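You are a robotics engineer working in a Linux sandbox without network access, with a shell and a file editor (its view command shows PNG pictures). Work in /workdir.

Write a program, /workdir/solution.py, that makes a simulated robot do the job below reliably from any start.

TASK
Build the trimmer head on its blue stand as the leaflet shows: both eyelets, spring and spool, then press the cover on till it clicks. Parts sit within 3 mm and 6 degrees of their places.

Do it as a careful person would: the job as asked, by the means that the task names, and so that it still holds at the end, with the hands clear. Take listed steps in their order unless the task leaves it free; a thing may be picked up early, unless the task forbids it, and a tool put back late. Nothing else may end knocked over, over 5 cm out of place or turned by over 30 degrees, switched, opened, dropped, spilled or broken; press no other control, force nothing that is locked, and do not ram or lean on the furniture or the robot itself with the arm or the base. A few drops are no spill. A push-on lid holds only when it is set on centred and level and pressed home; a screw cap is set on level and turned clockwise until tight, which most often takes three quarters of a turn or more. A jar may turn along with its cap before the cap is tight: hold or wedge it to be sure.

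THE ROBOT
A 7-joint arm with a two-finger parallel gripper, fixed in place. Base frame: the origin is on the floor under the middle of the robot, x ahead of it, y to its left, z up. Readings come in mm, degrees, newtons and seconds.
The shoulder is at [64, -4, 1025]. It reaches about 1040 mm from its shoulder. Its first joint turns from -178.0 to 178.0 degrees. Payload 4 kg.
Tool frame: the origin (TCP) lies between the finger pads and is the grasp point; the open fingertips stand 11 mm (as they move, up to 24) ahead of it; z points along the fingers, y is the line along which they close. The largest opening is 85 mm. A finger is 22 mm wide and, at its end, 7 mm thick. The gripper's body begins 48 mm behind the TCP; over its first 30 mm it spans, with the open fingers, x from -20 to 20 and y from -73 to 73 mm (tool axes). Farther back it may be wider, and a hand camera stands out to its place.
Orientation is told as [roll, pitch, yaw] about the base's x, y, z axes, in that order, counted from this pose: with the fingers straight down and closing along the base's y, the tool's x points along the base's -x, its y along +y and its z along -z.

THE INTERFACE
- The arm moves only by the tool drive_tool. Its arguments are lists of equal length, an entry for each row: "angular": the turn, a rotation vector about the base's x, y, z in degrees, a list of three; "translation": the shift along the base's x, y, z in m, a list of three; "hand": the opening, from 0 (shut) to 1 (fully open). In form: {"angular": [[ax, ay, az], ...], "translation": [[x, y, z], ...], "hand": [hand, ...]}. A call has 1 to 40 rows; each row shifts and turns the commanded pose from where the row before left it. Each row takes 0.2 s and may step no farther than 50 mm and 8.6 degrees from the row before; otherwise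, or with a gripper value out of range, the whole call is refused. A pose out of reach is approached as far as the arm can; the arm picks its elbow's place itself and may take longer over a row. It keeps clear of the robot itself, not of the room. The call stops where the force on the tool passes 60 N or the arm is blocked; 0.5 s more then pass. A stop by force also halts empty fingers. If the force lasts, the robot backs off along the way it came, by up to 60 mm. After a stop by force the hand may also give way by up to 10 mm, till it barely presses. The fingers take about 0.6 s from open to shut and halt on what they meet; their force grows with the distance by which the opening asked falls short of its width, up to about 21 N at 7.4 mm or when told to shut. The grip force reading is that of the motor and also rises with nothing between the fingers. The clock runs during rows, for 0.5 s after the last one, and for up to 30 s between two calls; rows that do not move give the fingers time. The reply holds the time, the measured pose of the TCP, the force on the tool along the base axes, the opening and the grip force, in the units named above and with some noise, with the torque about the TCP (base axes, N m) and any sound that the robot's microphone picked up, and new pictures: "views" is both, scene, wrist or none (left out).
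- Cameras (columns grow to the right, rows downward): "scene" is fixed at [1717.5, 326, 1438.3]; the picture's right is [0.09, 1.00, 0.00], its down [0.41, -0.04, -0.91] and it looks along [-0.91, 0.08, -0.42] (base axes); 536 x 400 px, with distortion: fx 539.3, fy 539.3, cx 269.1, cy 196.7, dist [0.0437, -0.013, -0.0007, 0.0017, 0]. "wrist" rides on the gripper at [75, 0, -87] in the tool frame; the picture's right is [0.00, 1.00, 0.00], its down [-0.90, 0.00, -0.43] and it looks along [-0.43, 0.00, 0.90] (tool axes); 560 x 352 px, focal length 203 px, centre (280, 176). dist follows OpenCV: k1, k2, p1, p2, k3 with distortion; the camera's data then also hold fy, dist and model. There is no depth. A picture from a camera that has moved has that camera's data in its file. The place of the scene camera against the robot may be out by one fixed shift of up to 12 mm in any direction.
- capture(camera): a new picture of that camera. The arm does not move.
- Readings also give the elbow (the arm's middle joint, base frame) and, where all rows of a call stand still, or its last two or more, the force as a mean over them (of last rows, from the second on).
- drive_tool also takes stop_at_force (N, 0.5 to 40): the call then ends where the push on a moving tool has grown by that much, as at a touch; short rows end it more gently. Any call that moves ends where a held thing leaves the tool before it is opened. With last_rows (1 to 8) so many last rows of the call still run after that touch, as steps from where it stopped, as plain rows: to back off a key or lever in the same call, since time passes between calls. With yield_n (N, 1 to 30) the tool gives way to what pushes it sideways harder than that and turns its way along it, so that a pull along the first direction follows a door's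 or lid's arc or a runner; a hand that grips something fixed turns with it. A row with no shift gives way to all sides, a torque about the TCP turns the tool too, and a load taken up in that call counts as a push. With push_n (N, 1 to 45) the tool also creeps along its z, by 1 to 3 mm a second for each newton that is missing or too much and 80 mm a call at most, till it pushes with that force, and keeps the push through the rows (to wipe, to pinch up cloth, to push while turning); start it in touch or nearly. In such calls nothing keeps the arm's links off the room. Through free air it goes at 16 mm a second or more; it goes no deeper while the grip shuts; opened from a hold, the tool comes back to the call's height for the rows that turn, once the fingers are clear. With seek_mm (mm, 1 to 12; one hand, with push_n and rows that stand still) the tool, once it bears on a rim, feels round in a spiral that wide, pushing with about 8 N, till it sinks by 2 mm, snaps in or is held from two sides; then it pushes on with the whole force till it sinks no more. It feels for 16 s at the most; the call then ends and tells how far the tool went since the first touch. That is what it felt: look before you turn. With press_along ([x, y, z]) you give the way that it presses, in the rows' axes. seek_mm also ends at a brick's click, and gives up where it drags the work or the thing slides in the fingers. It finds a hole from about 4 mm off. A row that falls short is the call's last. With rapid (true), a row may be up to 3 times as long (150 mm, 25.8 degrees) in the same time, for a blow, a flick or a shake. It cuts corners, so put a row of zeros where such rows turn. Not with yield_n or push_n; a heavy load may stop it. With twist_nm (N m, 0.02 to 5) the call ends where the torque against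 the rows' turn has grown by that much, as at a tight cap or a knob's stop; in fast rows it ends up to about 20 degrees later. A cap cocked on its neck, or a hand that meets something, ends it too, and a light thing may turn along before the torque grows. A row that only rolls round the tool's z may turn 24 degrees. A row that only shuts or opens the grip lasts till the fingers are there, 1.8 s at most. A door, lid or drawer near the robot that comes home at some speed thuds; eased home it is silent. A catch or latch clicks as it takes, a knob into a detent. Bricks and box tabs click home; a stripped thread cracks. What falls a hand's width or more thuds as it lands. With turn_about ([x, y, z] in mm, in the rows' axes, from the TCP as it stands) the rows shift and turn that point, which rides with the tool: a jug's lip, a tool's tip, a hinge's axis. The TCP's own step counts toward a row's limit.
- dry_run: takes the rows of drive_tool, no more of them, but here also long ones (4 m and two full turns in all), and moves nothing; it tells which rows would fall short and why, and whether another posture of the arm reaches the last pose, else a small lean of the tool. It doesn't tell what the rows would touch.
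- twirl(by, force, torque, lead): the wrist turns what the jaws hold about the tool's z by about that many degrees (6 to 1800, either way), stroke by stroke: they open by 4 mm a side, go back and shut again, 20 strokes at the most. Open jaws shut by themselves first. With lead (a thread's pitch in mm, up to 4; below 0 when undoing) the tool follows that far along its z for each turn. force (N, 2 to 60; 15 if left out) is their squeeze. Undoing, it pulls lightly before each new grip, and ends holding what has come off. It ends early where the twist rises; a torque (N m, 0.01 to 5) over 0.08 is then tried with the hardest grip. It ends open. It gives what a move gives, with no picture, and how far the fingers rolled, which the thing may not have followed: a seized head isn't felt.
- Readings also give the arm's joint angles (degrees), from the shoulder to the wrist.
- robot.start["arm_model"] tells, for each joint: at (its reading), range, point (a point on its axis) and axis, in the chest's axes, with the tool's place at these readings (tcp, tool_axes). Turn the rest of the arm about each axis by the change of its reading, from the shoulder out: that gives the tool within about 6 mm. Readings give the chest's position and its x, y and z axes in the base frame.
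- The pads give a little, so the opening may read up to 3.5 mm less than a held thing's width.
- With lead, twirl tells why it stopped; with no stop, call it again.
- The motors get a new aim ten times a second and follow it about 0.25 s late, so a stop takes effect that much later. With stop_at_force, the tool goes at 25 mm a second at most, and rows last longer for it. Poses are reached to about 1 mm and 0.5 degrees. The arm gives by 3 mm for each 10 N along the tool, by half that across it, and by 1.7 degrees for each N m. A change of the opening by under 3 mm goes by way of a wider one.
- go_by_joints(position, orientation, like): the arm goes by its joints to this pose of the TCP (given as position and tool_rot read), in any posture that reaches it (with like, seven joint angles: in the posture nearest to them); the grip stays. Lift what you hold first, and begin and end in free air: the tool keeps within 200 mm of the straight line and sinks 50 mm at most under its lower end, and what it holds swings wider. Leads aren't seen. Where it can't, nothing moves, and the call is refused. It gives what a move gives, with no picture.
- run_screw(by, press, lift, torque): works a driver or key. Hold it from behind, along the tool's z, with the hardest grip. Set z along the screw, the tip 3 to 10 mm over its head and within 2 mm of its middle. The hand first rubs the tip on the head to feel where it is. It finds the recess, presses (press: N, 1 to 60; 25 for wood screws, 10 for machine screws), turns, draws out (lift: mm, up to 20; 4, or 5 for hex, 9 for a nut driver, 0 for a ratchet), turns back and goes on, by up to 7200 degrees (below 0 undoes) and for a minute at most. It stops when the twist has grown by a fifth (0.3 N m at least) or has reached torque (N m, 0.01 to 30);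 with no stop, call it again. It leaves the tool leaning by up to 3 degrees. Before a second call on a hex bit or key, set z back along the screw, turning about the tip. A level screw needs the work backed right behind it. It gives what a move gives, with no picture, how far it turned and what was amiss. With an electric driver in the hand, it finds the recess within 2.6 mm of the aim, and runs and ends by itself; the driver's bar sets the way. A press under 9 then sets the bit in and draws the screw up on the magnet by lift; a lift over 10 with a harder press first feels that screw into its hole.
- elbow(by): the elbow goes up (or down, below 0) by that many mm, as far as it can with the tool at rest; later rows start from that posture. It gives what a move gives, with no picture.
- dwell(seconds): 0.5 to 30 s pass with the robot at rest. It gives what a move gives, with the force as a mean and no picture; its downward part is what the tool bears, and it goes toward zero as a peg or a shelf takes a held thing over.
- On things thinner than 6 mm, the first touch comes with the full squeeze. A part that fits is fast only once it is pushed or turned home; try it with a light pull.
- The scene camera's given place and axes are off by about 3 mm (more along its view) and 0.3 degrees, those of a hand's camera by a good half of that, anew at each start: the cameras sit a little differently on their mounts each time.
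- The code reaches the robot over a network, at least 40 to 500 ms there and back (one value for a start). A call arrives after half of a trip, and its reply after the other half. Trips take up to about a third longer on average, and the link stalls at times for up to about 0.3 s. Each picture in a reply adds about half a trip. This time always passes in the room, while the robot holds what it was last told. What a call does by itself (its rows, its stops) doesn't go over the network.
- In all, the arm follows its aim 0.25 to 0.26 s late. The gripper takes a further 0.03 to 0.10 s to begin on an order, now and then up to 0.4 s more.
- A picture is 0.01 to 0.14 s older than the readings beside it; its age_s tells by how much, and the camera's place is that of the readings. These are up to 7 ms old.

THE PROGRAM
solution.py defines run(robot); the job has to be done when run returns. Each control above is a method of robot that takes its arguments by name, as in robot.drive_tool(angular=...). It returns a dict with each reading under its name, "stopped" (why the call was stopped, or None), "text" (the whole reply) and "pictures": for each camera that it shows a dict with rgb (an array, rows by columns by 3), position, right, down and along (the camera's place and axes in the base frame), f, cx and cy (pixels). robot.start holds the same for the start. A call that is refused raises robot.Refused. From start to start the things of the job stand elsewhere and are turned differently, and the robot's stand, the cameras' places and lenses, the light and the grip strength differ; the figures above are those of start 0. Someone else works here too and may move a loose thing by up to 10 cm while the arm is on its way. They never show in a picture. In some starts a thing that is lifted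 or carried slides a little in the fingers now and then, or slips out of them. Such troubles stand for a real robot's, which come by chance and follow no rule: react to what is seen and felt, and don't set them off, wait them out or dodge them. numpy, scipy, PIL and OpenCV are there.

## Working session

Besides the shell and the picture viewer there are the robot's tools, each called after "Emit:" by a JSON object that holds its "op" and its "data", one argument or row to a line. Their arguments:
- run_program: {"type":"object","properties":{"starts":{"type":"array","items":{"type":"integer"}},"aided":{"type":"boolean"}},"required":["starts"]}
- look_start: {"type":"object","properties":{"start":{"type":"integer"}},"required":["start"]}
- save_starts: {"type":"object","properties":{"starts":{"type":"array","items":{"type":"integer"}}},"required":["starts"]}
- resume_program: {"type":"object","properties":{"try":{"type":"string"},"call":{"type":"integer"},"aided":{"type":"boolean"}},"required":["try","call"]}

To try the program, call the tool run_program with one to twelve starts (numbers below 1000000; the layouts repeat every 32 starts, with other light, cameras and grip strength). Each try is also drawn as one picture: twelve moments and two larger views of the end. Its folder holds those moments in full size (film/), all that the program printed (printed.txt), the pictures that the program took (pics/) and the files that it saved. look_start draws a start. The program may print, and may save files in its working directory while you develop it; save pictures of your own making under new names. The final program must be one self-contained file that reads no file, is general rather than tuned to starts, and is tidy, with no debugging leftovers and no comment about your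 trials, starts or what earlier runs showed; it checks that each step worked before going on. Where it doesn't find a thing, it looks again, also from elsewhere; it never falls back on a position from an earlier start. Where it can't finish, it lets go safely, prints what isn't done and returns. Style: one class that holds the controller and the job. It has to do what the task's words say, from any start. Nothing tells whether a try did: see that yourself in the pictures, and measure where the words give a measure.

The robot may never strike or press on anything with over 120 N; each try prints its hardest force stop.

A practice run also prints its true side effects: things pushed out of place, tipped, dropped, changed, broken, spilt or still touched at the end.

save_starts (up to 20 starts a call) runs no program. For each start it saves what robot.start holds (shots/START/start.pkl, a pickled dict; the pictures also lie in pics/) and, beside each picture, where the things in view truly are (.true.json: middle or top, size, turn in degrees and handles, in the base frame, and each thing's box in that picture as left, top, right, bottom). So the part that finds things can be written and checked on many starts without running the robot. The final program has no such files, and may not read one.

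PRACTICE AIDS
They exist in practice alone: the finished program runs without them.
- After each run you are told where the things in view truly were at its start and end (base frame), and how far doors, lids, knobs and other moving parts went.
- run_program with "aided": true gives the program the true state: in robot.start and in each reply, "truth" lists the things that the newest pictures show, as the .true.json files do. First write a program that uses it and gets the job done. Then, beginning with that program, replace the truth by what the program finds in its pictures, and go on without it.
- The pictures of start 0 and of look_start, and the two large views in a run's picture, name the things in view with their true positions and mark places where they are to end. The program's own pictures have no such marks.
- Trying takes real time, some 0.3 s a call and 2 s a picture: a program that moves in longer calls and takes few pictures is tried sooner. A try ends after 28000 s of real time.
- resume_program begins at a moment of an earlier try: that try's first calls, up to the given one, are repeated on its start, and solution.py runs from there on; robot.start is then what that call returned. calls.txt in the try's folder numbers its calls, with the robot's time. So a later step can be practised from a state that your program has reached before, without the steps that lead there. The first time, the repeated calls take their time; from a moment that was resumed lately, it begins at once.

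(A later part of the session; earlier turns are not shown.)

```bash
cd /workdir && sed -n 1,420p solution.py
```

```text
"""Builds the trimmer head on its stand: both eyelets, spring, spool, then the cover.

Lengths are in mm and angles in degrees; a pose is a 4 x 4 matrix in the base frame.
Things are found by laying edge models over pictures from the wrist camera.
"""
import re
from itertools import product
from types import SimpleNamespace

import cv2
import numpy as np
from scipy.spatial.transform import Rotation

UP = np.array([0.0, 0.0, 1.0])

# The arm and its hand.
HAND_DOWN = np.diag([-1.0, 1.0, -1.0])
CAMERA_IN_TOOL = np.array([75.0, 0.0, -87.0])
FULL_OPENING, PAD_HALF = 85.0, 11.0
UPPER_ARM, FOREARM, HAND_LENGTH, WRIST_REACH = 420.8, 314.4, 309.5, 729.0
NEAREST, FARTHEST, SPARE, PUSH_GIVE = 310.0, 920.0, 4.0, 11.0

# Housing: origin in the middle of its rim, eyelet slots on x, cover notches on y.
RIM_HEIGHT, RIM_INNER, RIM_OUTER, HOUSING_DEPTH = 82.0, 50.0, 54.0, 37.0
SLOT_HALF, SLOT_DEPTH, POST_END, NOTCH_ANGLE = 6.6, 18.0, 13.0, 76.4
SLOT_RADIUS, SHAFT_RADIUS, SHAFT_TOP = 52.0, 6.0, 11.0
BASE_SIZE = np.array([150.0, 120.0, 10.0])

# The loose parts have their origin in the middle of their top.
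EYELET_SIZE, WEB_SIZE, LINE_HOLE_RADIUS = np.array([10.0, 20.0, 18.0]), np.array([5.0, 12.0]), 2.9
SPRING_RADIUS, SPRING_HEIGHT, WIRE = 10.7, 22.0, 1.5
SPRING_SIZE = np.array([2 * SPRING_RADIUS, 2 * SPRING_RADIUS, SPRING_HEIGHT])
KNOB_RADIUS, FLANGE_RADIUS, FLANGE_DROP, SPOOL_HEIGHT = 20.0, 42.0, 28.4, 61.0
HOLE_RADIUS, COLLAR_RADIUS, DISC_RADIUS, DISC_DROP = 22.9, 28.0, 55.1, 17.8
COVER_HEIGHT, TAB_RADIUS, TAB_HALF, COLLAR_FLATS = 36.0, 54.0, 11, range(15, 360, 30)
SPOOL_SEAT, COVER_SEAT = 28.5, 21.0
DRUM_HALF, FLANGE_THICKNESS, BORE_RADIUS, TAB_LENGTH, LYING_TILT = 16.3, 3.0, 12.0, 15.0, 122.0

# The leaflet leans back from its foot, which lies along its x.
BOARD_HALF, BOARD_HEIGHT, BOARD_LEAN, BOARD_DEPTH, PROP_HALF = 210.0, 265.0, 153.0, 193.0, 135.0

# Other things on the bench are low; a part is lifted over them before it is carried.
TRAY_HEIGHT, CLUTTER_HEIGHT, LIFT, HOVER, RETREAT = 11.5, 26.0, 38.0, 24.0, 55.0

# A small part that lies is taken at the first slant and stands up at the second.
# One that is hemmed in is pinched only so deep.
LYING_SLANT, STANDING_SLANT, PINCH = 50, -28, 4.5


class TrimmerBuilder:
    """Holds the arm's controller, the vision and the job."""

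    def __init__(self, robot):
        self.robot = robot
        self.reading = robot.start
        joints = np.array(robot.start["arm_model"]["point"])
        self.shoulder = robot.start["chest position"] + np.append(joints[0, :2], joints[1, 2])
        self.opening = FULL_OPENING
        self.camera_fix = np.zeros(6)
        self.hand_shapes = {}
        self.bench = self.board = self.held = self.in_hand = None
        self.sync_aim()
        self.far_views, self.near_views, self.surveys, self.blocked = [], [], 0, []
        self.slid = np.zeros(3)
        self.picked_at, self.latched, self.slot_side = None, False, self.bearing(0)

        self.housing = self.part(
            "housing", self.housing_edges, "red", [(RIM_OUTER, 0), (RIM_OUTER, -HOUSING_DEPTH)],
            stances=[self.pose(yaw=yaw) for yaw in sorted(range(-90, 90, 6), key=abs)],
            freedom=[3, 3, 5, 0, 0, 4])
        self.shaft = self.part("shaft", None, "red", [(SHAFT_RADIUS, 0)],
                               width=2 * SHAFT_RADIUS, grip=20)
        self.eyelet = self.part(
            "eyelet", self.eyelet_edges, "shiny", [(11.2, 0), (11.2, -EYELET_SIZE[2])],
            stances=[self.pose(yaw=yaw) for yaw in range(0, 180, 10)],
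            tumbles=self.tumbles(EYELET_SIZE, 0) + self.tumbles(EYELET_SIZE, 90),
            freedom=[2, 2, 2, 0, 0, 5], width=EYELET_SIZE[0], grip=11,
            seats=[self.pose((side * SLOT_RADIUS, 0, 0)) for side in (1, -1)],
            turns=(0, 180), entry=SLOT_DEPTH, caught=SLOT_DEPTH - 1, slack=8,
            nudges=[self.pose((x, y, 0)) for x, y in
                    ((0, 0), (0, 1), (0, -1), (0.8, 0), (-0.8, 0), (0, 2.2), (0, -2.2))])
        around = [self.pose()] + [self.pose(self.bearing(a) * 2.5) for a in (0, 180, 90, 270)]
        self.spring = self.part(
            "spring", self.spring_edges, "shiny",
            [(SPRING_RADIUS, 0), (SPRING_RADIUS, -SPRING_HEIGHT)],
            stances=[self.pose()], tumbles=self.tumbles(SPRING_SIZE, 0),
            freedom=[2, 2, 0, 0, 0, 0], width=2 * SPRING_RADIUS, grip=16,
            seats=[self.pose(UP * (SPRING_HEIGHT - HOUSING_DEPTH))],
            turns=range(0, 360, 15), entry=HOUSING_DEPTH + SHAFT_TOP, caught=40, slack=12,
            nudges=around)
        self.spool = self.part(
            "spool", self.spool_edges, "pale",
            [(KNOB_RADIUS + 1.5, 0), (FLANGE_RADIUS, -FLANGE_DROP), (FLANGE_RADIUS, -SPOOL_HEIGHT)],
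            stances=self.leans(FLANGE_DROP), usual=1, freedom=[3, 3, 4, 5, 5, 0],
            width=2 * KNOB_RADIUS + 2, grip=23, seats=[self.pose(UP * SPOOL_SEAT)],
            turns=range(0, 360, 15), entry=SPOOL_HEIGHT + SHAFT_TOP - SPOOL_SEAT,
            caught=15, slack=15, nudges=around)
        self.cover = self.part(
            "cover", self.cover_edges, "yellow",
            [(COLLAR_RADIUS, 0), (DISC_RADIUS, 3 - DISC_DROP), (DISC_RADIUS, -COVER_HEIGHT)],
            stances=self.leans(DISC_DROP), usual=1, freedom=[3, 3, 6, 6, 6, 0],
            width=2 * COLLAR_RADIUS + 1, grip=14, seats=[self.pose(UP * COVER_SEAT)],
            turns=(0, 180), entry=SPOOL_SEAT, caught=13, slack=4,
            nudges=[self.pose(yaw=yaw) for yaw in (0, 0, 3, -3)]
            + [self.pose(self.bearing(way) * 1.5) for way in (0, 180, 90, 270)])

        # A dropped spool may lie on its side, a dropped cover on its collar. These have their
        # origin in the middle of the drum and of the disc.
        self.spool.overturned = self.part(
            "spool", self.lying_spool_edges, "orange", [(48, 46), (48, -38)],
            stances=[self.pose(yaw=yaw) @ self.pose(axes=self.turned([0, tilt - LYING_TILT, 0]))
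                     for tilt in (180, 125, 92, 108, 138, 152, 166)
                     for yaw in range(0, 360, 12 if tilt < 180 else 360)],
            usual=61, freedom=[4, 4, 4, 6, 6, 6], width=2 * DRUM_HALF, grip=17,
            seats=[self.pose(UP * 20)], holds=self.drum_holds(),
            up=self.turned([0, LYING_TILT, 0]) @ UP, falls_from=42)
        self.cover.overturned = self.part(
            "cover", self.upturned_cover_edges, "yellow",
            [(DISC_RADIUS, TAB_LENGTH), (DISC_RADIUS, TAB_LENGTH - COVER_HEIGHT)],
            stances=self.leans(0), usual=1, freedom=[3, 3, 6, 6, 6, 0],
            width=DISC_RADIUS - HOLE_RADIUS, grip=25, seats=[self.pose(UP * 15)],
            holds=self.disc_holds(), up=-UP, falls_from=60)

    @staticmethod
    def part(name, edges, tint, rings, usual=None, **traits):
        """What is known of a part.

        rings: radii and heights of circles that enclose it.
        stances: poses that look different; a first guess tries only the `usual` first ones.
        tumbles: further stances, which a small part may have once it has been dropped.
        freedom: how far a first guess may be off. width, grip: how wide and deep it is held.
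        turns: the turns at which it fits. entry: how far over its seat it begins to engage.
        caught: how far over its seat it is surely guided. slack: where it may be let go.
        nudges: where to try it, one after the other.
        holds: where the tool can take it overturned. up: the way that should point up.
        falls_from: a tilt from which it falls upright.
        """
        return SimpleNamespace(name=name, edges=edges, tint=tint, rings=rings, usual=usual,
                               radius=rings[-1][0], height=-rings[-1][1], small=rings[-1][0] < 20,
                               pose=None, mounted=False, handled=False, dropped=False,
                               overturned=None, views=[], ruled_out=[], **traits)

    # -------------------------------------------------------------- geometry

    @staticmethod
    def turned(vector):
        """Rotation matrix of a rotation vector."""
        return Rotation.from_rotvec(np.asarray(vector, float), degrees=True).as_matrix()

    @staticmethod
    def turn_between(start, end):
        return Rotation.from_matrix(end[:3, :3] @ start[:3, :3].T).as_rotvec(degrees=True)

    @classmethod
    def pose(cls, position=(0, 0, 0), yaw=0.0, axes=None):
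        pose = np.eye(4)
        pose[:3, :3] = cls.turned(UP * yaw) if axes is None else axes
        pose[:3, 3] = position
        return pose

    @classmethod
    def raised(cls, pose, by):
        return cls.pose(UP * by) @ pose

    @classmethod
    def swung(cls, pivot, turn):
        """The motion that turns things about a point."""
        return cls.pose(pivot, axes=cls.turned(turn)) @ cls.pose(-pivot)

    @classmethod
    def leans(cls, drop):
        """Poses that lean every way about a point that far below the origin, upright first."""
        return [cls.swung(-UP * drop, cls.bearing(360 * way / count) * lean)
                for lean, count in ((0, 1), (8, 6), (16, 12), (24, 16), (32, 16))
                for way in range(count)]

    @classmethod
    def tumbles(cls, size, roll):
        """Poses of a box that has fallen on its x side or, rolled by 90, on its y side."""
        middle = -UP * size[2] / 2
        fallen = cls.swung(middle, [0, 90, 0]) @ cls.pose(yaw=roll)
        fallen = cls.raised(fallen, (size[roll // 90] - size[2]) / 2)
        return [cls.pose(yaw=yaw) @ fallen for yaw in range(0, 180, 10)]

    @staticmethod
    def apply(pose, points):
        return np.asarray(points, float) @ pose[:3, :3].T + pose[:3, 3]

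    @staticmethod
    def heading(vector):
        return float(np.degrees(np.arctan2(vector[1], vector[0])))

    @staticmethod
    def bearing(angle):
        return np.array([np.cos(np.radians(angle)), np.sin(np.radians(angle)), 0.0])

    @staticmethod
    def wrapped(angle, period=360.0):
        return (angle + period / 2) % period - period / 2

    @staticmethod
    def tilt(axis):
        return float(np.degrees(np.arctan2(np.hypot(axis[0], axis[1]), axis[2])))

    @staticmethod
    def apart(one, other):
        """Distance between two points as seen from above."""
        return np.linalg.norm((np.asarray(one) - other)[..., :2], axis=-1)

    @staticmethod
    def lattice(half, step, heights=(0.0,)):
        """Points of a square grid round the origin."""
        ticks = np.arange(-(half // step), half // step + 1) * float(step)
        return np.stack(np.meshgrid(ticks, ticks, heights, indexing="ij"), -1).reshape(-1, 3)

    def azimuth(self, point):
        return self.heading(point - self.shoulder)

    # ---------------------------------------------------------------- motion

    @property
    def tool(self):
        axes = Rotation.from_euler("xyz", self.reading["tool_rot"], degrees=True).as_matrix()
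        return self.pose(self.reading["position"], axes=axes @ HAND_DOWN)

    @property
    def width(self):
        return float(self.reading["gripper_width"])

    def station(self, tool, last_joint=0.0):
        """A tool pose as position, yaw and lean; the yaw counts the last joint's whole turns."""
        lean = self.bearing(self.heading(tool[:3, 2]) - 90) * self.tilt(-tool[:3, 2])
        yaw = self.heading(self.turned(-lean) @ -tool[:3, 0])
        near = self.azimuth(tool[:3, 3]) - 180 + last_joint
        return np.concatenate([tool[:3, 3], [near + self.wrapped(yaw - near)], lean])

    def tool_at(self, station):
        return self.pose(station[:3], axes=self.turned(station[4:])
                         @ self.turned(UP * station[3]) @ HAND_DOWN)

    def leaning(self, point, yaw, lean):
        """The hand at a point, turned by yaw, its fingers leant away from the shoulder."""
        return self.tool_at(np.r_[point, yaw, self.bearing(self.azimuth(point) - 90) * lean])

    def between(self, start, end, step):
        """Tool poses on the way from one station to another, which bends round the shoulder."""
        ends = np.array([np.r_[self.azimuth(station[:3]), self.apart(station[:3], self.shoulder),
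                               station[2:]] for station in (start, end)])
        change = ends[1] - ends[0]
        count = max(np.linalg.norm(change[:3] * [np.radians(ends[:, 1].max()), 1, 1]) / step,
                    (abs(change[3]) + np.linalg.norm(change[4:])) / 8)
        stations = np.linspace(*ends, int(np.ceil(count)) + 1)
        for station in stations:
            station[:2] = (self.shoulder + self.bearing(station[0]) * station[1])[:2]
        return [self.tool_at(station) for station in stations]

    def sync_aim(self):
        """Takes the measured pose as the commanded one."""
        self.aim = self.station(self.tool, self.reading["joint angles"][6])

    def drive(self, station=None, step=35.0, rest=0, **options):
        """Goes to a station and stands for `rest` rows. False if it was stopped."""
        station = self.aim if station is None else station
        poses = self.between(self.aim, station, step)
        poses += poses[-1:] * max(rest, len(poses) == 1)
        shifts = [((b - a)[:3, 3] / 1000).tolist() for a, b in zip(poses, poses[1:])]
        turns = [self.turn_between(a, b).round(6).tolist() for a, b in zip(poses, poses[1:])]
        for first in range(0, len(shifts), 40):
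            rows = slice(first, first + 40)
            self.reading = self.robot.drive_tool(
                angular=turns[rows], translation=shifts[rows],
                hand=[self.opening / FULL_OPENING] * len(shifts[rows]), **options)
            self.listen()
            stopped = self.reading["stopped"] or "out of reach" in self.reading["text"]
            if self.held and self.width < 0.6 * self.held.width:
                self.lose_part()
            if stopped:
                self.sync_aim()
                return False
        self.aim = station
        return True

    def listen(self):
        """Follows the cover's latch by its sounds: it snaps home and pops off."""
        for sound in re.findall(r"\b(snap|click|pop)\b", self.reading["text"]):
            self.latched = self.spool.mounted and sound != "pop"

    def lose_part(self):
        """Notes where the held part has fallen and opens the empty fingers."""
        part, self.held, self.housing.views = self.held, None, []
        part.pose, part.dropped = self.resting(part, self.tool[:3, 3]), True
        self.sync_aim()
        self.set_opening(FULL_OPENING)
        raise RuntimeError(f"the {part.name} slipped out of the fingers")

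    def shift(self, by, turn=(0, 0, 0), **options):
        return self.drive(self.aim + np.r_[by, turn[2], turn[0], turn[1], 0], **options)

    def lower(self, by, force, step=2.5):
        """Goes down gently. False if something pushed back that hard on the way."""
        return self.shift(-UP * by, step=step, stop_at_force=force)

    def settle(self, goal, tolerance=0.4):
        """Nudges the aim till the fingertips are where the goal pose has them, or touch."""
        for _ in range(8):
            miss = self.apply(goal - self.tool, UP * 30)
            turn = self.turn_between(self.tool, goal)
            if np.linalg.norm(miss * [1, 1, 0.4]) < tolerance and abs(turn).max() < 1 \
                    or np.linalg.norm(self.reading["ft_force"]) > 7:
                return
            self.shift(miss * (1 if np.linalg.norm(miss) > 3 else 0.7),
                       turn * (1 if abs(turn).max() > 2 else 0.5), step=10, rest=2)

    def straighten(self):
        """Brings an elbow that has swung aside back up; else joint 1 may run into its end."""
        if abs(self.reading["joint angles"][2]) < 20:
            return
        for _ in range(10):
            if self.drive(self.overhead(self.aim, self.shoulder[2] + 120)):
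                break
        for turn in (0, 20, -20, 40):
            azimuth = float(np.clip(self.azimuth(self.aim[:3]), -15, 45) + turn)
            try:
                self.reading = self.robot.go_by_joints(
                    position=(self.shoulder + self.bearing(azimuth) * 440 + UP * 120).tolist(),
                    orientation=[0, 0, self.wrapped(azimuth - 180)],
                    like=[azimuth, 20, 0, 70, 0, 90, 0])
            except self.robot.Refused:
                continue
            self.sync_aim()
            return

    def set_opening(self, opening):
        self.opening = float(np.clip(opening, 0.0, FULL_OPENING))
        self.drive(rest=2)

    # -------------------------------------------------------------- pictures

    def snap(self, with_load=False):
        """A wrist picture of the resting arm; what it holds is masked out unless asked for."""
        self.drive(rest=2, views="wrist")
        view = self.view_of(self.reading["pictures"]["wrist"], self.tool, self.width)
        if self.held and not with_load:
            return self.without(view, self.hull(self.held, self.tool @ self.in_hand))
        return view

    def view_of(self, picture, tool, width):
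        axes = np.stack([picture["right"], picture["down"], picture["along"]], 1)
        image = cv2.GaussianBlur(picture["rgb"].astype(np.float32), (0, 0), 0.6)
        view = SimpleNamespace(
            image=image, tints=self.tints_of(image), grain=self.grain_of(image),
            camera=self.pose(picture["position"], axes=Rotation.from_matrix(axes).as_matrix()),
            focal=picture["f"], centre=np.array([picture["cx"], picture["cy"]]) - 0.5,
            clear=np.zeros(image.shape[:2], np.uint8))
        view.clear[2:300, 2:-2] = 1
        view.tints["edge"] = np.linalg.norm(view.grain, axis=2)
        for corners in self.finger_hulls(width):
            view = self.without(view, self.apply(tool, corners))
        return view

    def without(self, view, corners):
        """The view, with the convex body that has these corners masked out."""
        hull = cv2.convexHull(np.round(self.project(view, corners)).astype(np.int32))
        clear = cv2.fillConvexPoly(view.clear.copy(), hull, 0)
        return SimpleNamespace(**{**vars(view), "clear": cv2.polylines(clear, [hull], True, 0, 2)})

    @staticmethod
    def tints_of(image):
        """How red, orange, yellow, blue, pale and shiny each pixel is, from 0 to 1."""
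        red, green, blue = np.moveaxis(image, 2, 0)
        level, pale = image.max(2) + 15, image.min(2) / 255
        tints = {"red": (red - np.maximum(green, blue)) / level * 4 - 0.6,
                 "yellow": (np.minimum(red, green) - blue) / level * 4 - 0.4,
                 "blue": (blue - red) / level * 4 - 0.2,
                 "pale": pale,
                 "shiny": cv2.morphologyEx(pale, cv2.MORPH_TOPHAT, np.ones((15, 15))) * 2}
        tints["orange"] = np.minimum(tints["red"], tints["yellow"] * 2)
        return {name: np.clip(tint, 0, 1) for name, tint in tints.items()}

    @staticmethod
    def grain_of(image):
        """Direction of the edges at each pixel, as a doubled-angle vector of length 0 to 1."""
        across, down = (cv2.Scharr(image, -1, *order) / 32 for order in ((1, 0), (0, 1)))
        parts = [across ** 2 - down ** 2, 2 * across * down, across ** 2 + down ** 2]
        tensor = cv2.GaussianBlur(np.stack([part.sum(2) for part in parts], 2), (0, 0), 0.6)
        return tensor[..., :2] / (tensor[..., 2:] + 60)

    def camera_of(self, view, fix=None):
        fix = self.camera_fix if fix is None else fix
        return view.camera @ self.pose(fix[:3], axes=self.turned(fix[3:]))

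    def project(self, view, points, fix=None):
        camera = self.camera_of(view, fix)
        local = (np.asarray(points, float) - camera[:3, 3]) @ camera[:3, :3]
        return view.centre + view.focal * local[..., :2] / np.maximum(local[..., 2:], 1.0)

    @staticmethod
    def sample(image, pixels, mode=cv2.INTER_LINEAR):
        flat = pixels.reshape(-1, 2).astype(np.float32)
        sheet = np.pad(flat, ((0, 256 - len(flat) % 256), (0, 0))).reshape(-1, 256, 2)
        values = cv2.remap(image, sheet, None, mode).reshape(-1, *image.shape[2:])
        return values[:len(flat)].reshape(pixels.shape[:-1] + image.shape[2:])

    def in_clear(self, view, pixels):
        return self.sample(view.clear, pixels, cv2.INTER_NEAREST) > 0

    def tint_at(self, views, tint, points):
        """Mean tint of points over the views that show them, and how many do."""
        total, count = 0.0, 0
        for view in views:
            pixels = self.project(view, points)
            seen = self.in_clear(view, pixels)
            total, count = total + seen * self.sample(view.tints[tint], pixels), count + seen
        return total / np.maximum(count, 1), count

    # -------------------------------------------------------- laying models

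    def outline(self, model, pose, view):
        """A model's visible edge points, their pixels and the edges' normals there."""
        points, tangents = model(self.apply(np.linalg.inv(pose), self.camera_of(view)[:3, 3]))
```

```bash
cd /workdir && sed -n 420,840p solution.py
```

```text
        points, tangents = model(self.apply(np.linalg.inv(pose), self.camera_of(view)[:3, 3]))
        pixels = self.project(view, self.apply(pose, points))
        along = self.project(view, self.apply(pose, points + 0.1 * tangents)) - pixels
        normals = along[:, ::-1] * [-1, 1] / (np.linalg.norm(along, axis=1)[:, None] + 1e-9)
        return points, pixels, normals

    @staticmethod
    def doubled(normals):
        return np.stack([normals ** 2 @ [1, -1], 2 * normals.prod(1)], 1)

    def search(self, model, poses, shifts, views):
        """Tries each pose at each shift. Gives the best and how well its edges' directions fit."""
        best = None, -1.0
        for pose in poses:
            total, count, most = np.zeros(len(shifts)), 0, 20
            for view in views:
                points, pixels, normals = self.outline(model, pose, view)
                most = max(most, len(points) // 2)
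                if self.in_clear(view, pixels).any():
                    pixels = self.project(view, self.apply(pose, points) + shifts[:, None])
                    seen = self.in_clear(view, pixels)
                    total += ((self.sample(view.grain, pixels) * self.doubled(normals)).sum(2)
                              * seen).sum(1)
                    count = count + seen.sum(1)
            scores = total / np.maximum(count, most)
            if scores.max() > best[1]:
                best = self.pose(shifts[scores.argmax()]) @ pose, scores.max()
        return best

    def find_edges(self, view, pixels, normals, reach):
        """Offset along each normal of the clearest edge nearby, and its contrast."""
        offsets = np.arange(-reach - 1, reach + 1.01, 0.25)
        across = pixels[:, None] + normals[:, None] * offsets[:, None]
        along = normals[:, None, ::-1] * [0.8, -0.8]
        profile = sum(self.sample(view.image, across + k * along, cv2.INTER_CUBIC)
                      for k in (-1, 0, 1)) / 3
        slope = np.linalg.norm(profile[:, 4:] - profile[:, :-4], axis=2)
        before, middle, after = slope[:, :-2], slope[:, 1:-1], slope[:, 2:]
        offsets = offsets[3:-3]
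        merit = middle * ((middle >= before) & (middle > after)) \
            * np.exp(-0.5 * (offsets / reach) ** 2)
        best = np.arange(len(pixels)), merit.argmax(1)
        bend = before[best] - 2 * middle[best] + after[best] - 1e-6
        fine = 0.125 * np.clip((before[best] - after[best]) / bend, -1, 1)
        return offsets[best[1]] + fine, middle[best] * (merit[best] > 0)

    def match(self, model, pose, view, reach):
        """Pairs the visible edge points of a model with edges in a picture."""
        points, pixels, normals = self.outline(model, pose, view)
        offsets, contrast = self.find_edges(view, pixels, normals, reach)
        seen = self.in_clear(view, pixels)
        return SimpleNamespace(view=view, points=points[seen], normals=normals[seen],
                               pixels=(pixels + normals * offsets[:, None])[seen],
                               found=contrast[seen] > 3.0)

    def fit(self, model, pose, views, freedom, reaches=(4, 3, 2, 1.5), apparent=None):
        """Moves a model's edges onto those in the pictures.

        `freedom` is how far the pose may be off along and about its own axes (0: fixed).
        Given the `apparent` pose in each view, it refines the camera's mount too.
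        """
        spread = np.r_[freedom, np.array([2, 2, 2, 0.2, 0.2, 0.2]) * bool(apparent)]
        free = np.flatnonzero(spread)
        state = np.concatenate([np.zeros(6), self.camera_fix])

        def moved(state):
            return pose @ self.pose(state[:3], axes=self.turned(state[3:6]))

        def misses(state, matches):
            placed = moved(state)
            return np.concatenate([
                ((self.project(m.view, self.apply(placed, m.points), state[6:]) - m.pixels)
                 * m.normals).sum(1)[m.found] for m in matches])

        for reach in reaches:
            poses, apparent = apparent or [moved(state)] * len(views), None
            matches = [self.match(model, *pair, reach) for pair in zip(poses, views)]
            for _ in range(4):
                miss = misses(state, matches)
                slopes = np.stack([(misses(state + 1e-3 * np.eye(12)[k], matches) - miss) / 1e-3
                                   for k in free], 1)
                weighted = slopes.T / (1 + (miss / (0.25 * reach)) ** 2)
                prior = 1.0 / spread[free] ** 2
                state[free] -= np.linalg.solve(weighted @ slopes + np.diag(prior),
                                               weighted @ miss + prior * state[free])
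            self.camera_fix = state[6:].copy()
        return moved(state)

    def support(self, model, pose, views):
        """How well the edges in the pictures run along a model's, from -1 to 1."""
        scores = []
        for view in views:
            _, pixels, normals = self.outline(model, pose, view)
            along = (self.sample(view.grain, pixels) * self.doubled(normals)).sum(1)
            scores.extend(along[self.in_clear(view, pixels)])
        return sum(scores) / max(len(scores), 30)

    def lies(self, part, pose):
        """Whether this is the pose of a small part that has fallen over."""
        return part.small and self.tilt(pose[:3, 2]) > 45

    def refit(self, part, pose, views):
        flat = np.r_[2, 2, 2, 5 * abs(pose[2, :3]).round()]
        return self.fit(part.edges, pose, views, flat if self.lies(part, pose) else part.freedom)

    def doubt(self, part, pose, views):
        """What speaks against a lying part: edges that run on past its ends, or a dull middle."""
        if not self.lies(part, pose):
            return 0.0
        run_on = max(np.mean([self.support(part.edges, self.pose(axis * far) @ pose, views)
                              for far in (23, -23)])
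                     for axis in pose[:3, :3].T if abs(axis[2]) < 0.5)
        middle = self.apply(pose, -UP * part.height / 2) + self.lattice(7, 1)
        return max(run_on, 0) + 0.3 - min(self.tint_at(views, "shiny", middle)[0].mean(), 0.5)

    def recognise(self, part, poses, shifts, views):
        """Fits the part from the likeliest of these poses and shifts. None if it is not there."""
        rough = sorted((self.search(part.edges, [pose], shifts, views) for pose in poses),
                       key=lambda guess: -guess[1])
        fits = [self.refit(part, pose, views) for pose, _ in rough[:3]]
        scores = [self.support(part.edges, pose, views) - self.doubt(part, pose, views)
                  for pose in fits]
        return fits[np.argmax(scores)] if max(scores) > (0.66 if part.small else 0.48) else None
    # -------------------------------------------------- edges of the parts

    @staticmethod
    def line(start, end, count):
        start, end = np.array(start, float), np.array(end, float)
        shares = np.arange(1, count + 1)[:, None] / (count + 1)
        return np.stack([start + shares * (end - start),
                         np.tile((end - start) / np.linalg.norm(end - start), (count, 1))])

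    @staticmethod
    def arc(radius, height, count, first=0.0, last=360.0):
        angle = np.radians(first + (last - first) * (np.arange(count) + 0.5) / count)
        cos, sin, zero = np.cos(angle), np.sin(angle), np.zeros(count)
        return np.stack([np.stack([radius * cos, radius * sin, zero + height], 1),
                         np.stack([-sin, cos, zero], 1)])

    @staticmethod
    def mirrored(quarter):
        quarter = np.concatenate(quarter, 1)
        return np.concatenate([quarter * [x, y, 1] for x in (1, -1) for y in (1, -1)], 1)

    @staticmethod
    def unhidden(edges, eye, solid, depth):
        """The edge points from which the way to the eye does not pass through the solid."""
        way = eye - edges[0]
        way /= np.linalg.norm(way, axis=1)[:, None]
        path = edges[0][:, None] + way[:, None] * np.linspace(1.0, depth, 40)[:, None]
        x, y, z = abs(path[..., 0]), abs(path[..., 1]), path[..., 2]
        return edges[:, ~solid(x, y, z, np.hypot(x, y)).any(1)]

    def housing_edges(self, eye):
        notch = self.bearing(NOTCH_ANGLE)
        long, wide, base = BASE_SIZE / [2, 2, 1] - UP * RIM_HEIGHT
        quarter = [self.line(RIM_INNER * notch, RIM_OUTER * notch, 3),
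                   self.line((RIM_INNER, SLOT_HALF, 0), (RIM_OUTER, SLOT_HALF, 0), 3),
                   self.line((long, 0, base), (long, wide, base), 6),
                   self.line((0, wide, base), (long, wide, base), 7)]
        for radius in (RIM_INNER, RIM_OUTER):
            quarter += [self.arc(radius, 0, 16, 17, NOTCH_ANGLE - 2),
                        self.line((radius, SLOT_HALF, 0), (radius, POST_END, 0), 2),
                        self.arc(radius, -SLOT_DEPTH, 3, NOTCH_ANGLE + 3, 90)]

        def solid(x, y, z, radius):
            wall = (abs(radius - SLOT_RADIUS) < 1.7) & (y > SLOT_HALF) & (x > 12.5) & (z < -0.3)
            bowl = (radius < RIM_OUTER + 2) & (abs(z + 30) < 11)
            return wall | bowl | ((radius < SHAFT_RADIUS + 2) & (z < SHAFT_TOP + 2))
        return self.unhidden(self.mirrored(quarter), eye, solid, 100.0)

    def side_on(self, eye):
        return abs(eye[2]) < 0.8 * self.apart(eye, 0)

    def eyelet_edges(self, eye):
        (thick, long, tall), (groove, web) = EYELET_SIZE / [2, 2, 1], WEB_SIZE / 2
        quarter = []
        for z in (0, -tall):
            quarter += [self.line((thick, -0.5, z), (thick, long, z), 3 if z else 6),
                        self.line((groove, web, z), (groove, long, z), 1 if z else 2),
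                        self.line((groove, long, z), (thick, long, z), 1 if z else 2),
                        self.line((-0.5, web, z), (groove, web, z), 1 if z else 2)]
        quarter.append(self.line((thick, long, 0), (thick, long, -tall), 3))
        edges = self.mirrored(quarter)
        if self.side_on(eye):
            hole = self.arc(LINE_HOLE_RADIUS, thick, 5, -90, 90)[..., [2, 0, 1]]
            hole[0] -= UP * tall / 2
            quarter += [hole, self.line((thick, long, 0), (thick, long, -tall), 4)]
            if abs(eye[1]) > abs(eye[0]):
                quarter.append(self.line((groove, long, 0), (groove, long, -tall), 7))
            edges = self.mirrored(quarter)
            edges = edges[:, abs(edges[1] @ eye) < 0.85 * np.linalg.norm(eye)]

        def solid(x, y, z, _radius):
            return (x < thick) & (y < long) & (z < 0) & (z > -tall) & ((x > groove) | (y < web))
        return self.unhidden(edges, eye, solid, 20.0)

    def spring_edges(self, eye):
        if self.side_on(eye):
            side = self.heading(eye)
            return np.concatenate([self.arc(SPRING_RADIUS - WIRE / 2, z, 5, side - 45, side + 45)
                                   for z in np.linspace(0, -SPRING_HEIGHT, 12)], 1)
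        edges = np.concatenate([self.arc(SPRING_RADIUS, -WIRE, 48),
                                self.arc(SPRING_RADIUS, 1 - SPRING_HEIGHT, 18)], 1)
        return self.unhidden(edges, eye, lambda x, y, z, radius:
                             (radius < SPRING_RADIUS + 0.5) & (z < -WIRE - 0.1), 25.0)

    def spool_edges(self, eye):
        edges = np.concatenate([self.arc(KNOB_RADIUS, 0, 36),
                                self.arc(FLANGE_RADIUS, -FLANGE_DROP, 72)], 1)
        return self.unhidden(edges, eye, lambda x, y, z, radius:
                             (radius < KNOB_RADIUS + 3) & (z < -0.1), 50.0)

    def lying_spool_edges(self, eye):
        axes, top = self.turned([0, LYING_TILT, 0]), DRUM_HALF + FLANGE_DROP
        eye = eye @ axes
        edges = [self.arc(FLANGE_RADIUS, side * z, 40)
                 for side in (1, -1) for z in (DRUM_HALF, DRUM_HALF - FLANGE_THICKNESS)]
        edges += [self.arc(BORE_RADIUS, -DRUM_HALF, 20), self.arc(KNOB_RADIUS + 1, top, 30)]
        for side in (82, -82):
            flank = self.bearing(self.heading(eye) + side)
            edges += [self.line(flank * radius + UP * low, flank * radius + UP * high, 8)
                      for radius, low, high in ((KNOB_RADIUS + 1.5, DRUM_HALF, top),
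                                                (FLANGE_RADIUS - 2, -DRUM_HALF, DRUM_HALF))]

        def solid(_x, _y, z, radius):
            wound = abs(z) < DRUM_HALF - FLANGE_THICKNESS + 0.1
            drum = (radius < FLANGE_RADIUS - 0.2 - 2.3 * wound) & (abs(z) < DRUM_HALF - 0.1)
            return drum | ((radius < KNOB_RADIUS + 0.5) & (z > 0) & (z < top - 0.1))
        return self.unhidden(np.concatenate(edges, 1), eye, solid, 90.0) @ axes.T

    def upturned_cover_edges(self, eye):
        edges = np.concatenate([self.arc(DISC_RADIUS, 0, 64), self.arc(HOLE_RADIUS, 0, 48),
                                self.arc(HOLE_RADIUS, TAB_LENGTH - COVER_HEIGHT, 24)], 1)
        return self.unhidden(edges, eye, lambda x, y, z, radius:
                             (radius > HOLE_RADIUS + 0.1) & (z < -0.1), 40.0)

    def cover_edges(self, eye):
        edges = np.concatenate([self.arc(HOLE_RADIUS, 0, 48), self.arc(COLLAR_RADIUS, 0, 24),
                                self.arc(DISC_RADIUS, -DISC_DROP, 90)], 1)
        return self.unhidden(edges, eye, lambda x, y, z, radius:
                             (radius < COLLAR_RADIUS + 3) & (z < -0.1), 40.0)

    def board_edges(self, _eye):
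        foot, top = np.array([BOARD_HALF, 0, 0]), np.array([BOARD_HALF, BOARD_LEAN, BOARD_HEIGHT])
        corners = [foot, top, top * [-1, 1, 1], -foot]
        return np.concatenate([self.line(corners[k - 1], corners[k], 25) for k in range(4)], 1)

    # ------------------------------------------------------- finding things

    def hull(self, part, pose):
        """Points that enclose a part."""
        return self.apply(pose, np.concatenate([self.arc(*ring, 16)[0] for ring in part.rings]))

    def large_parts(self, but=None):
        """The large parts that stand at a known place, but for one."""
        parts = (self.housing, self.spool, self.cover, self.spool.overturned, self.cover.overturned)
        return [part for part in parts if part.pose is not None and part is not self.held
                and part.name != (but and but.name)]

    def blobs(self, part, views, centre, half):
        """Points level with `centre` that stand out in the part's tint and size, plainest first."""
        step = max(2, round(part.radius / 10))
        points = centre + self.lattice(half, step)
        tint, seen = self.tint_at(views, part.tint, points)
        side = round(len(points) ** 0.5)
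        tint, seen = (np.float32(layer).reshape(side, side) for layer in (tint, seen > 0))
        radii = np.linalg.norm(self.lattice(15, 1), axis=1).reshape(31, 31) * step

        def mean(inner, outer):
            ring = np.float32((radii >= inner) & (radii < outer))
            ring /= ring.sum()
            return cv2.filter2D(tint, -1, ring) / np.maximum(cv2.filter2D(seen, -1, ring), 0.6)
        around = 1.5 * mean(16, 23) if part.small else mean(part.radius + 8, part.radius + 20)
        merit = mean(0, part.radius) - around
        peak = merit == cv2.dilate(merit, np.uint8(radii < 1.5 * part.radius - 4))
        merit = (merit * peak).ravel()
        return [(points[k], merit[k]) for k in np.argsort(-merit)[:np.sum(merit > 0.02)]]

    def find_bench(self, views):
        """Height of the bench, from where the views agree on the red housing."""
        blobs = [blob for drop in range(40, 330, 20)
                 for blob in self.blobs(self.housing, views, self.shoulder - UP * drop, 1000)[:1]]
        found = [self.search(self.housing_edges,
                             [self.pose(point, yaw) for yaw in range(0, 180, 15)],
                             self.lattice(12, 3, (-6, 2, 10, 18, 26)), views)
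                 for point, _ in sorted(blobs, key=lambda blob: -blob[1])[:3]]
        pose, score = max(found, key=lambda guess: guess[1], default=(None, 0))
        if score < 0.35:
            raise RuntimeError("the housing is not in sight")
        return self.fit(self.housing_edges, pose, views, [5, 5, 9, 0, 0, 6])[2, 3] - RIM_HEIGHT

    def find_board(self, views):
        """The leaflet's pose: a board that is white within and not around. None if not seen."""
        white = 0.7 * np.percentile([view.tints["pale"] for view in views], 98.5)
        for view in views:
            view.tints["white"] = cv2.morphologyEx(np.float32(view.tints["pale"] > white),
                                                   cv2.MORPH_CLOSE, np.ones((25, 25)))
        spots = np.array(list(product((-1.1, -0.93, -0.3, 0.3, 0.93, 1.1),
                                      (-0.1, 0.06, 0.35, 0.65, 0.95, 1.06))))
        within = (abs(spots[:, 0]) < 1) & (abs(spots[:, 1] - 0.5) < 0.5)
        spots = spots[:, [0, 1, 1]] * [BOARD_HALF, BOARD_LEAN, BOARD_HEIGHT]

        def best(yaw, feet):
            points = spots @ self.turned(UP * -yaw) + feet[:, None]
            tint, seen = self.tint_at(views, "white", points)
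            merits = (np.where(within, 2 * tint - 1, -tint) * seen).sum(1)
            return merits.max(), yaw, feet[merits.argmax()]
        feet = self.shoulder * [1, 1, 0] + self.lattice(900, 24, [self.bench])
        rough = [best(yaw, feet[(feet - self.shoulder) @ self.bearing(yaw + 90) > 250])
                 for yaw in range(0, 360, 8)]
        fine = [best(yaw + turn, foot + self.lattice(30, 5)) for turn in range(-6, 7, 2)
                for _, yaw, foot in sorted(rough, key=lambda guess: -guess[0])[:3]]
        poses = [self.pose(foot, yaw) for _, yaw, foot in sorted(fine, key=lambda g: -g[0])[:8]]
        pose, _ = self.search(self.board_edges, poses, self.lattice(20, 2), views)
        pose = self.fit(self.board_edges, pose, views, [9, 9, 9, 0, 0, 3], (8, 5, 3, 2))
        return pose if self.support(self.board_edges, pose, views) > 0.5 else None

    def masked(self, views, large_parts=True):
        """The views without the leaflet and, if so asked, without the large parts."""
        bodies = [self.hull(part, part.pose) for part in self.large_parts() if large_parts]
        if self.board is not None:
            bodies.append(self.apply(self.board, [
                (side * BOARD_HALF, y, z) for side in (1, -1)
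                for y, z in ((0, 0), (BOARD_DEPTH, 0), (BOARD_LEAN, BOARD_HEIGHT))]))
        for body in bodies:
            views = [self.without(view, body) for view in views]
        return views

    def resting(self, part, point):
        """About the pose that a part has where it stands at a point or has fallen there."""
        top = self.bench + part.height + 2
        if part is self.housing:
            top = self.bench + RIM_HEIGHT
        elif self.over_housing(point):
            rise = part.height - HOUSING_DEPTH if part.small else part.seats[0][2, 3] + 13
            top = self.bench + RIM_HEIGHT + rise
        return self.pose(np.append(point[:2], top))

    def over_housing(self, point):
        return self.housing.pose is not None \
            and self.apart(point, self.housing.pose[:3, 3]) < RIM_INNER

    @staticmethod
    def stances(part, count=None):
        return part.stances[:count] + (part.tumbles if part.small and part.dropped else [])

    @staticmethod
    def rises(part, most):
        """The heights to try round a guess; a part that stands flat has but one."""
        return range(-most, most + 1, 4) if part.freedom[2] > 2 else [0]

    def guesses(self, part, views, centre, half):
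        """Poses round `centre` at which the views may show the part, the likeliest first."""
        inside = half < RIM_INNER
        views = self.masked(views, large_parts=part.small and not inside)
        top = self.resting(part, centre if inside else self.shoulder)[2, 3]
        level = np.append(centre[:2], top - part.height / 3)
        stray = 27 if part is self.spool.overturned else 15
        shifts = self.lattice(8, 1.5) if part.small else self.lattice(stray, 3, self.rises(part, 8))
        blobs = [blob for blob in self.blobs(part, views, level, half)
                 if NEAREST < self.apart(blob[0], self.shoulder) < FARTHEST
                 and not (inside and self.apart(blob[0], centre) > half)]
        found = []
        for point, merit in blobs[:30 if part.small else 3 if part is self.housing else 16]:
            upright = self.resting(part, point)
            poses = [upright @ stance for stance in self.stances(part, part.usual)]
            pose, score = self.search(part.edges, poses, shifts, views)
            if part.small:
                score -= self.doubt(part, pose, views) + self.apart(point, centre) / 1500
                found.append((pose, score + merit / 2))
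            elif score + merit / 4 > 0.4:
                found.append((pose, score + merit / 4))
        return [pose for pose, _ in sorted(found, key=lambda guess: -guess[1])]

    def middle(self):
        """The middle of the large parts."""
        return np.mean([part.pose[:3, 3] for part in self.large_parts()], 0)

    def survey(self):
        """Looks over the bench from high up, wider each time, and places the large things."""
        self.surveys += 1
        self.straighten()
        fan = np.arange(-15.0, 86, 25) if self.surveys == 1 \
            else np.arange(-50.0, 100, 25) + 9 * (self.surveys % 3)
        if self.azimuth(self.tool[:3, 3]) > fan.mean():
            fan = fan[::-1]
        self.far_views, self.near_views = [], []
        if self.surveys % 2:
            self.eyelet.ruled_out, self.spring.ruled_out = [], []
        for azimuth in fan:
            goal = self.leaning(self.shoulder + self.bearing(azimuth) * 480 + UP * 100,
                                azimuth - 180, 25)
            if self.bench is None:
                self.drive(self.overhead(self.aim, goal[2, 3]))
                self.drive(self.station(goal))
            else:
                self.travel(goal)
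            self.far_views.append(self.snap())
        if self.bench is None:
            self.bench = self.find_bench(self.far_views)
        if self.board is None:
            self.board = self.find_board(self.far_views)
        for part in (self.cover, self.spool, self.housing):
            self.place(part, self.far_views, self.shoulder, 1000)
        if self.housing.pose is None:
            raise RuntimeError("the housing is not in sight")

    def place(self, part, views, centre, half):
        """Takes the best guess as a large part's pose, unless the views bear out the known one."""
        if part.mounted or part is self.housing and self.is_on_housing(self.cover):
            return
        guesses = self.guesses(part, views, centre, half)
        if guesses and (part.pose is None or self.support(part.edges, part.pose, views) < 0.5):
            self.keep(part, guesses[0], [])

    def look_round(self, centre, outs, asides, height):
        """Pictures from a grid of places over a point, outward from the shoulder and sideways."""
        azimuth, views = self.azimuth(centre), []
        for row, aside in enumerate(asides):
            for out in outs[::-1 if row % 2 else 1]:
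```

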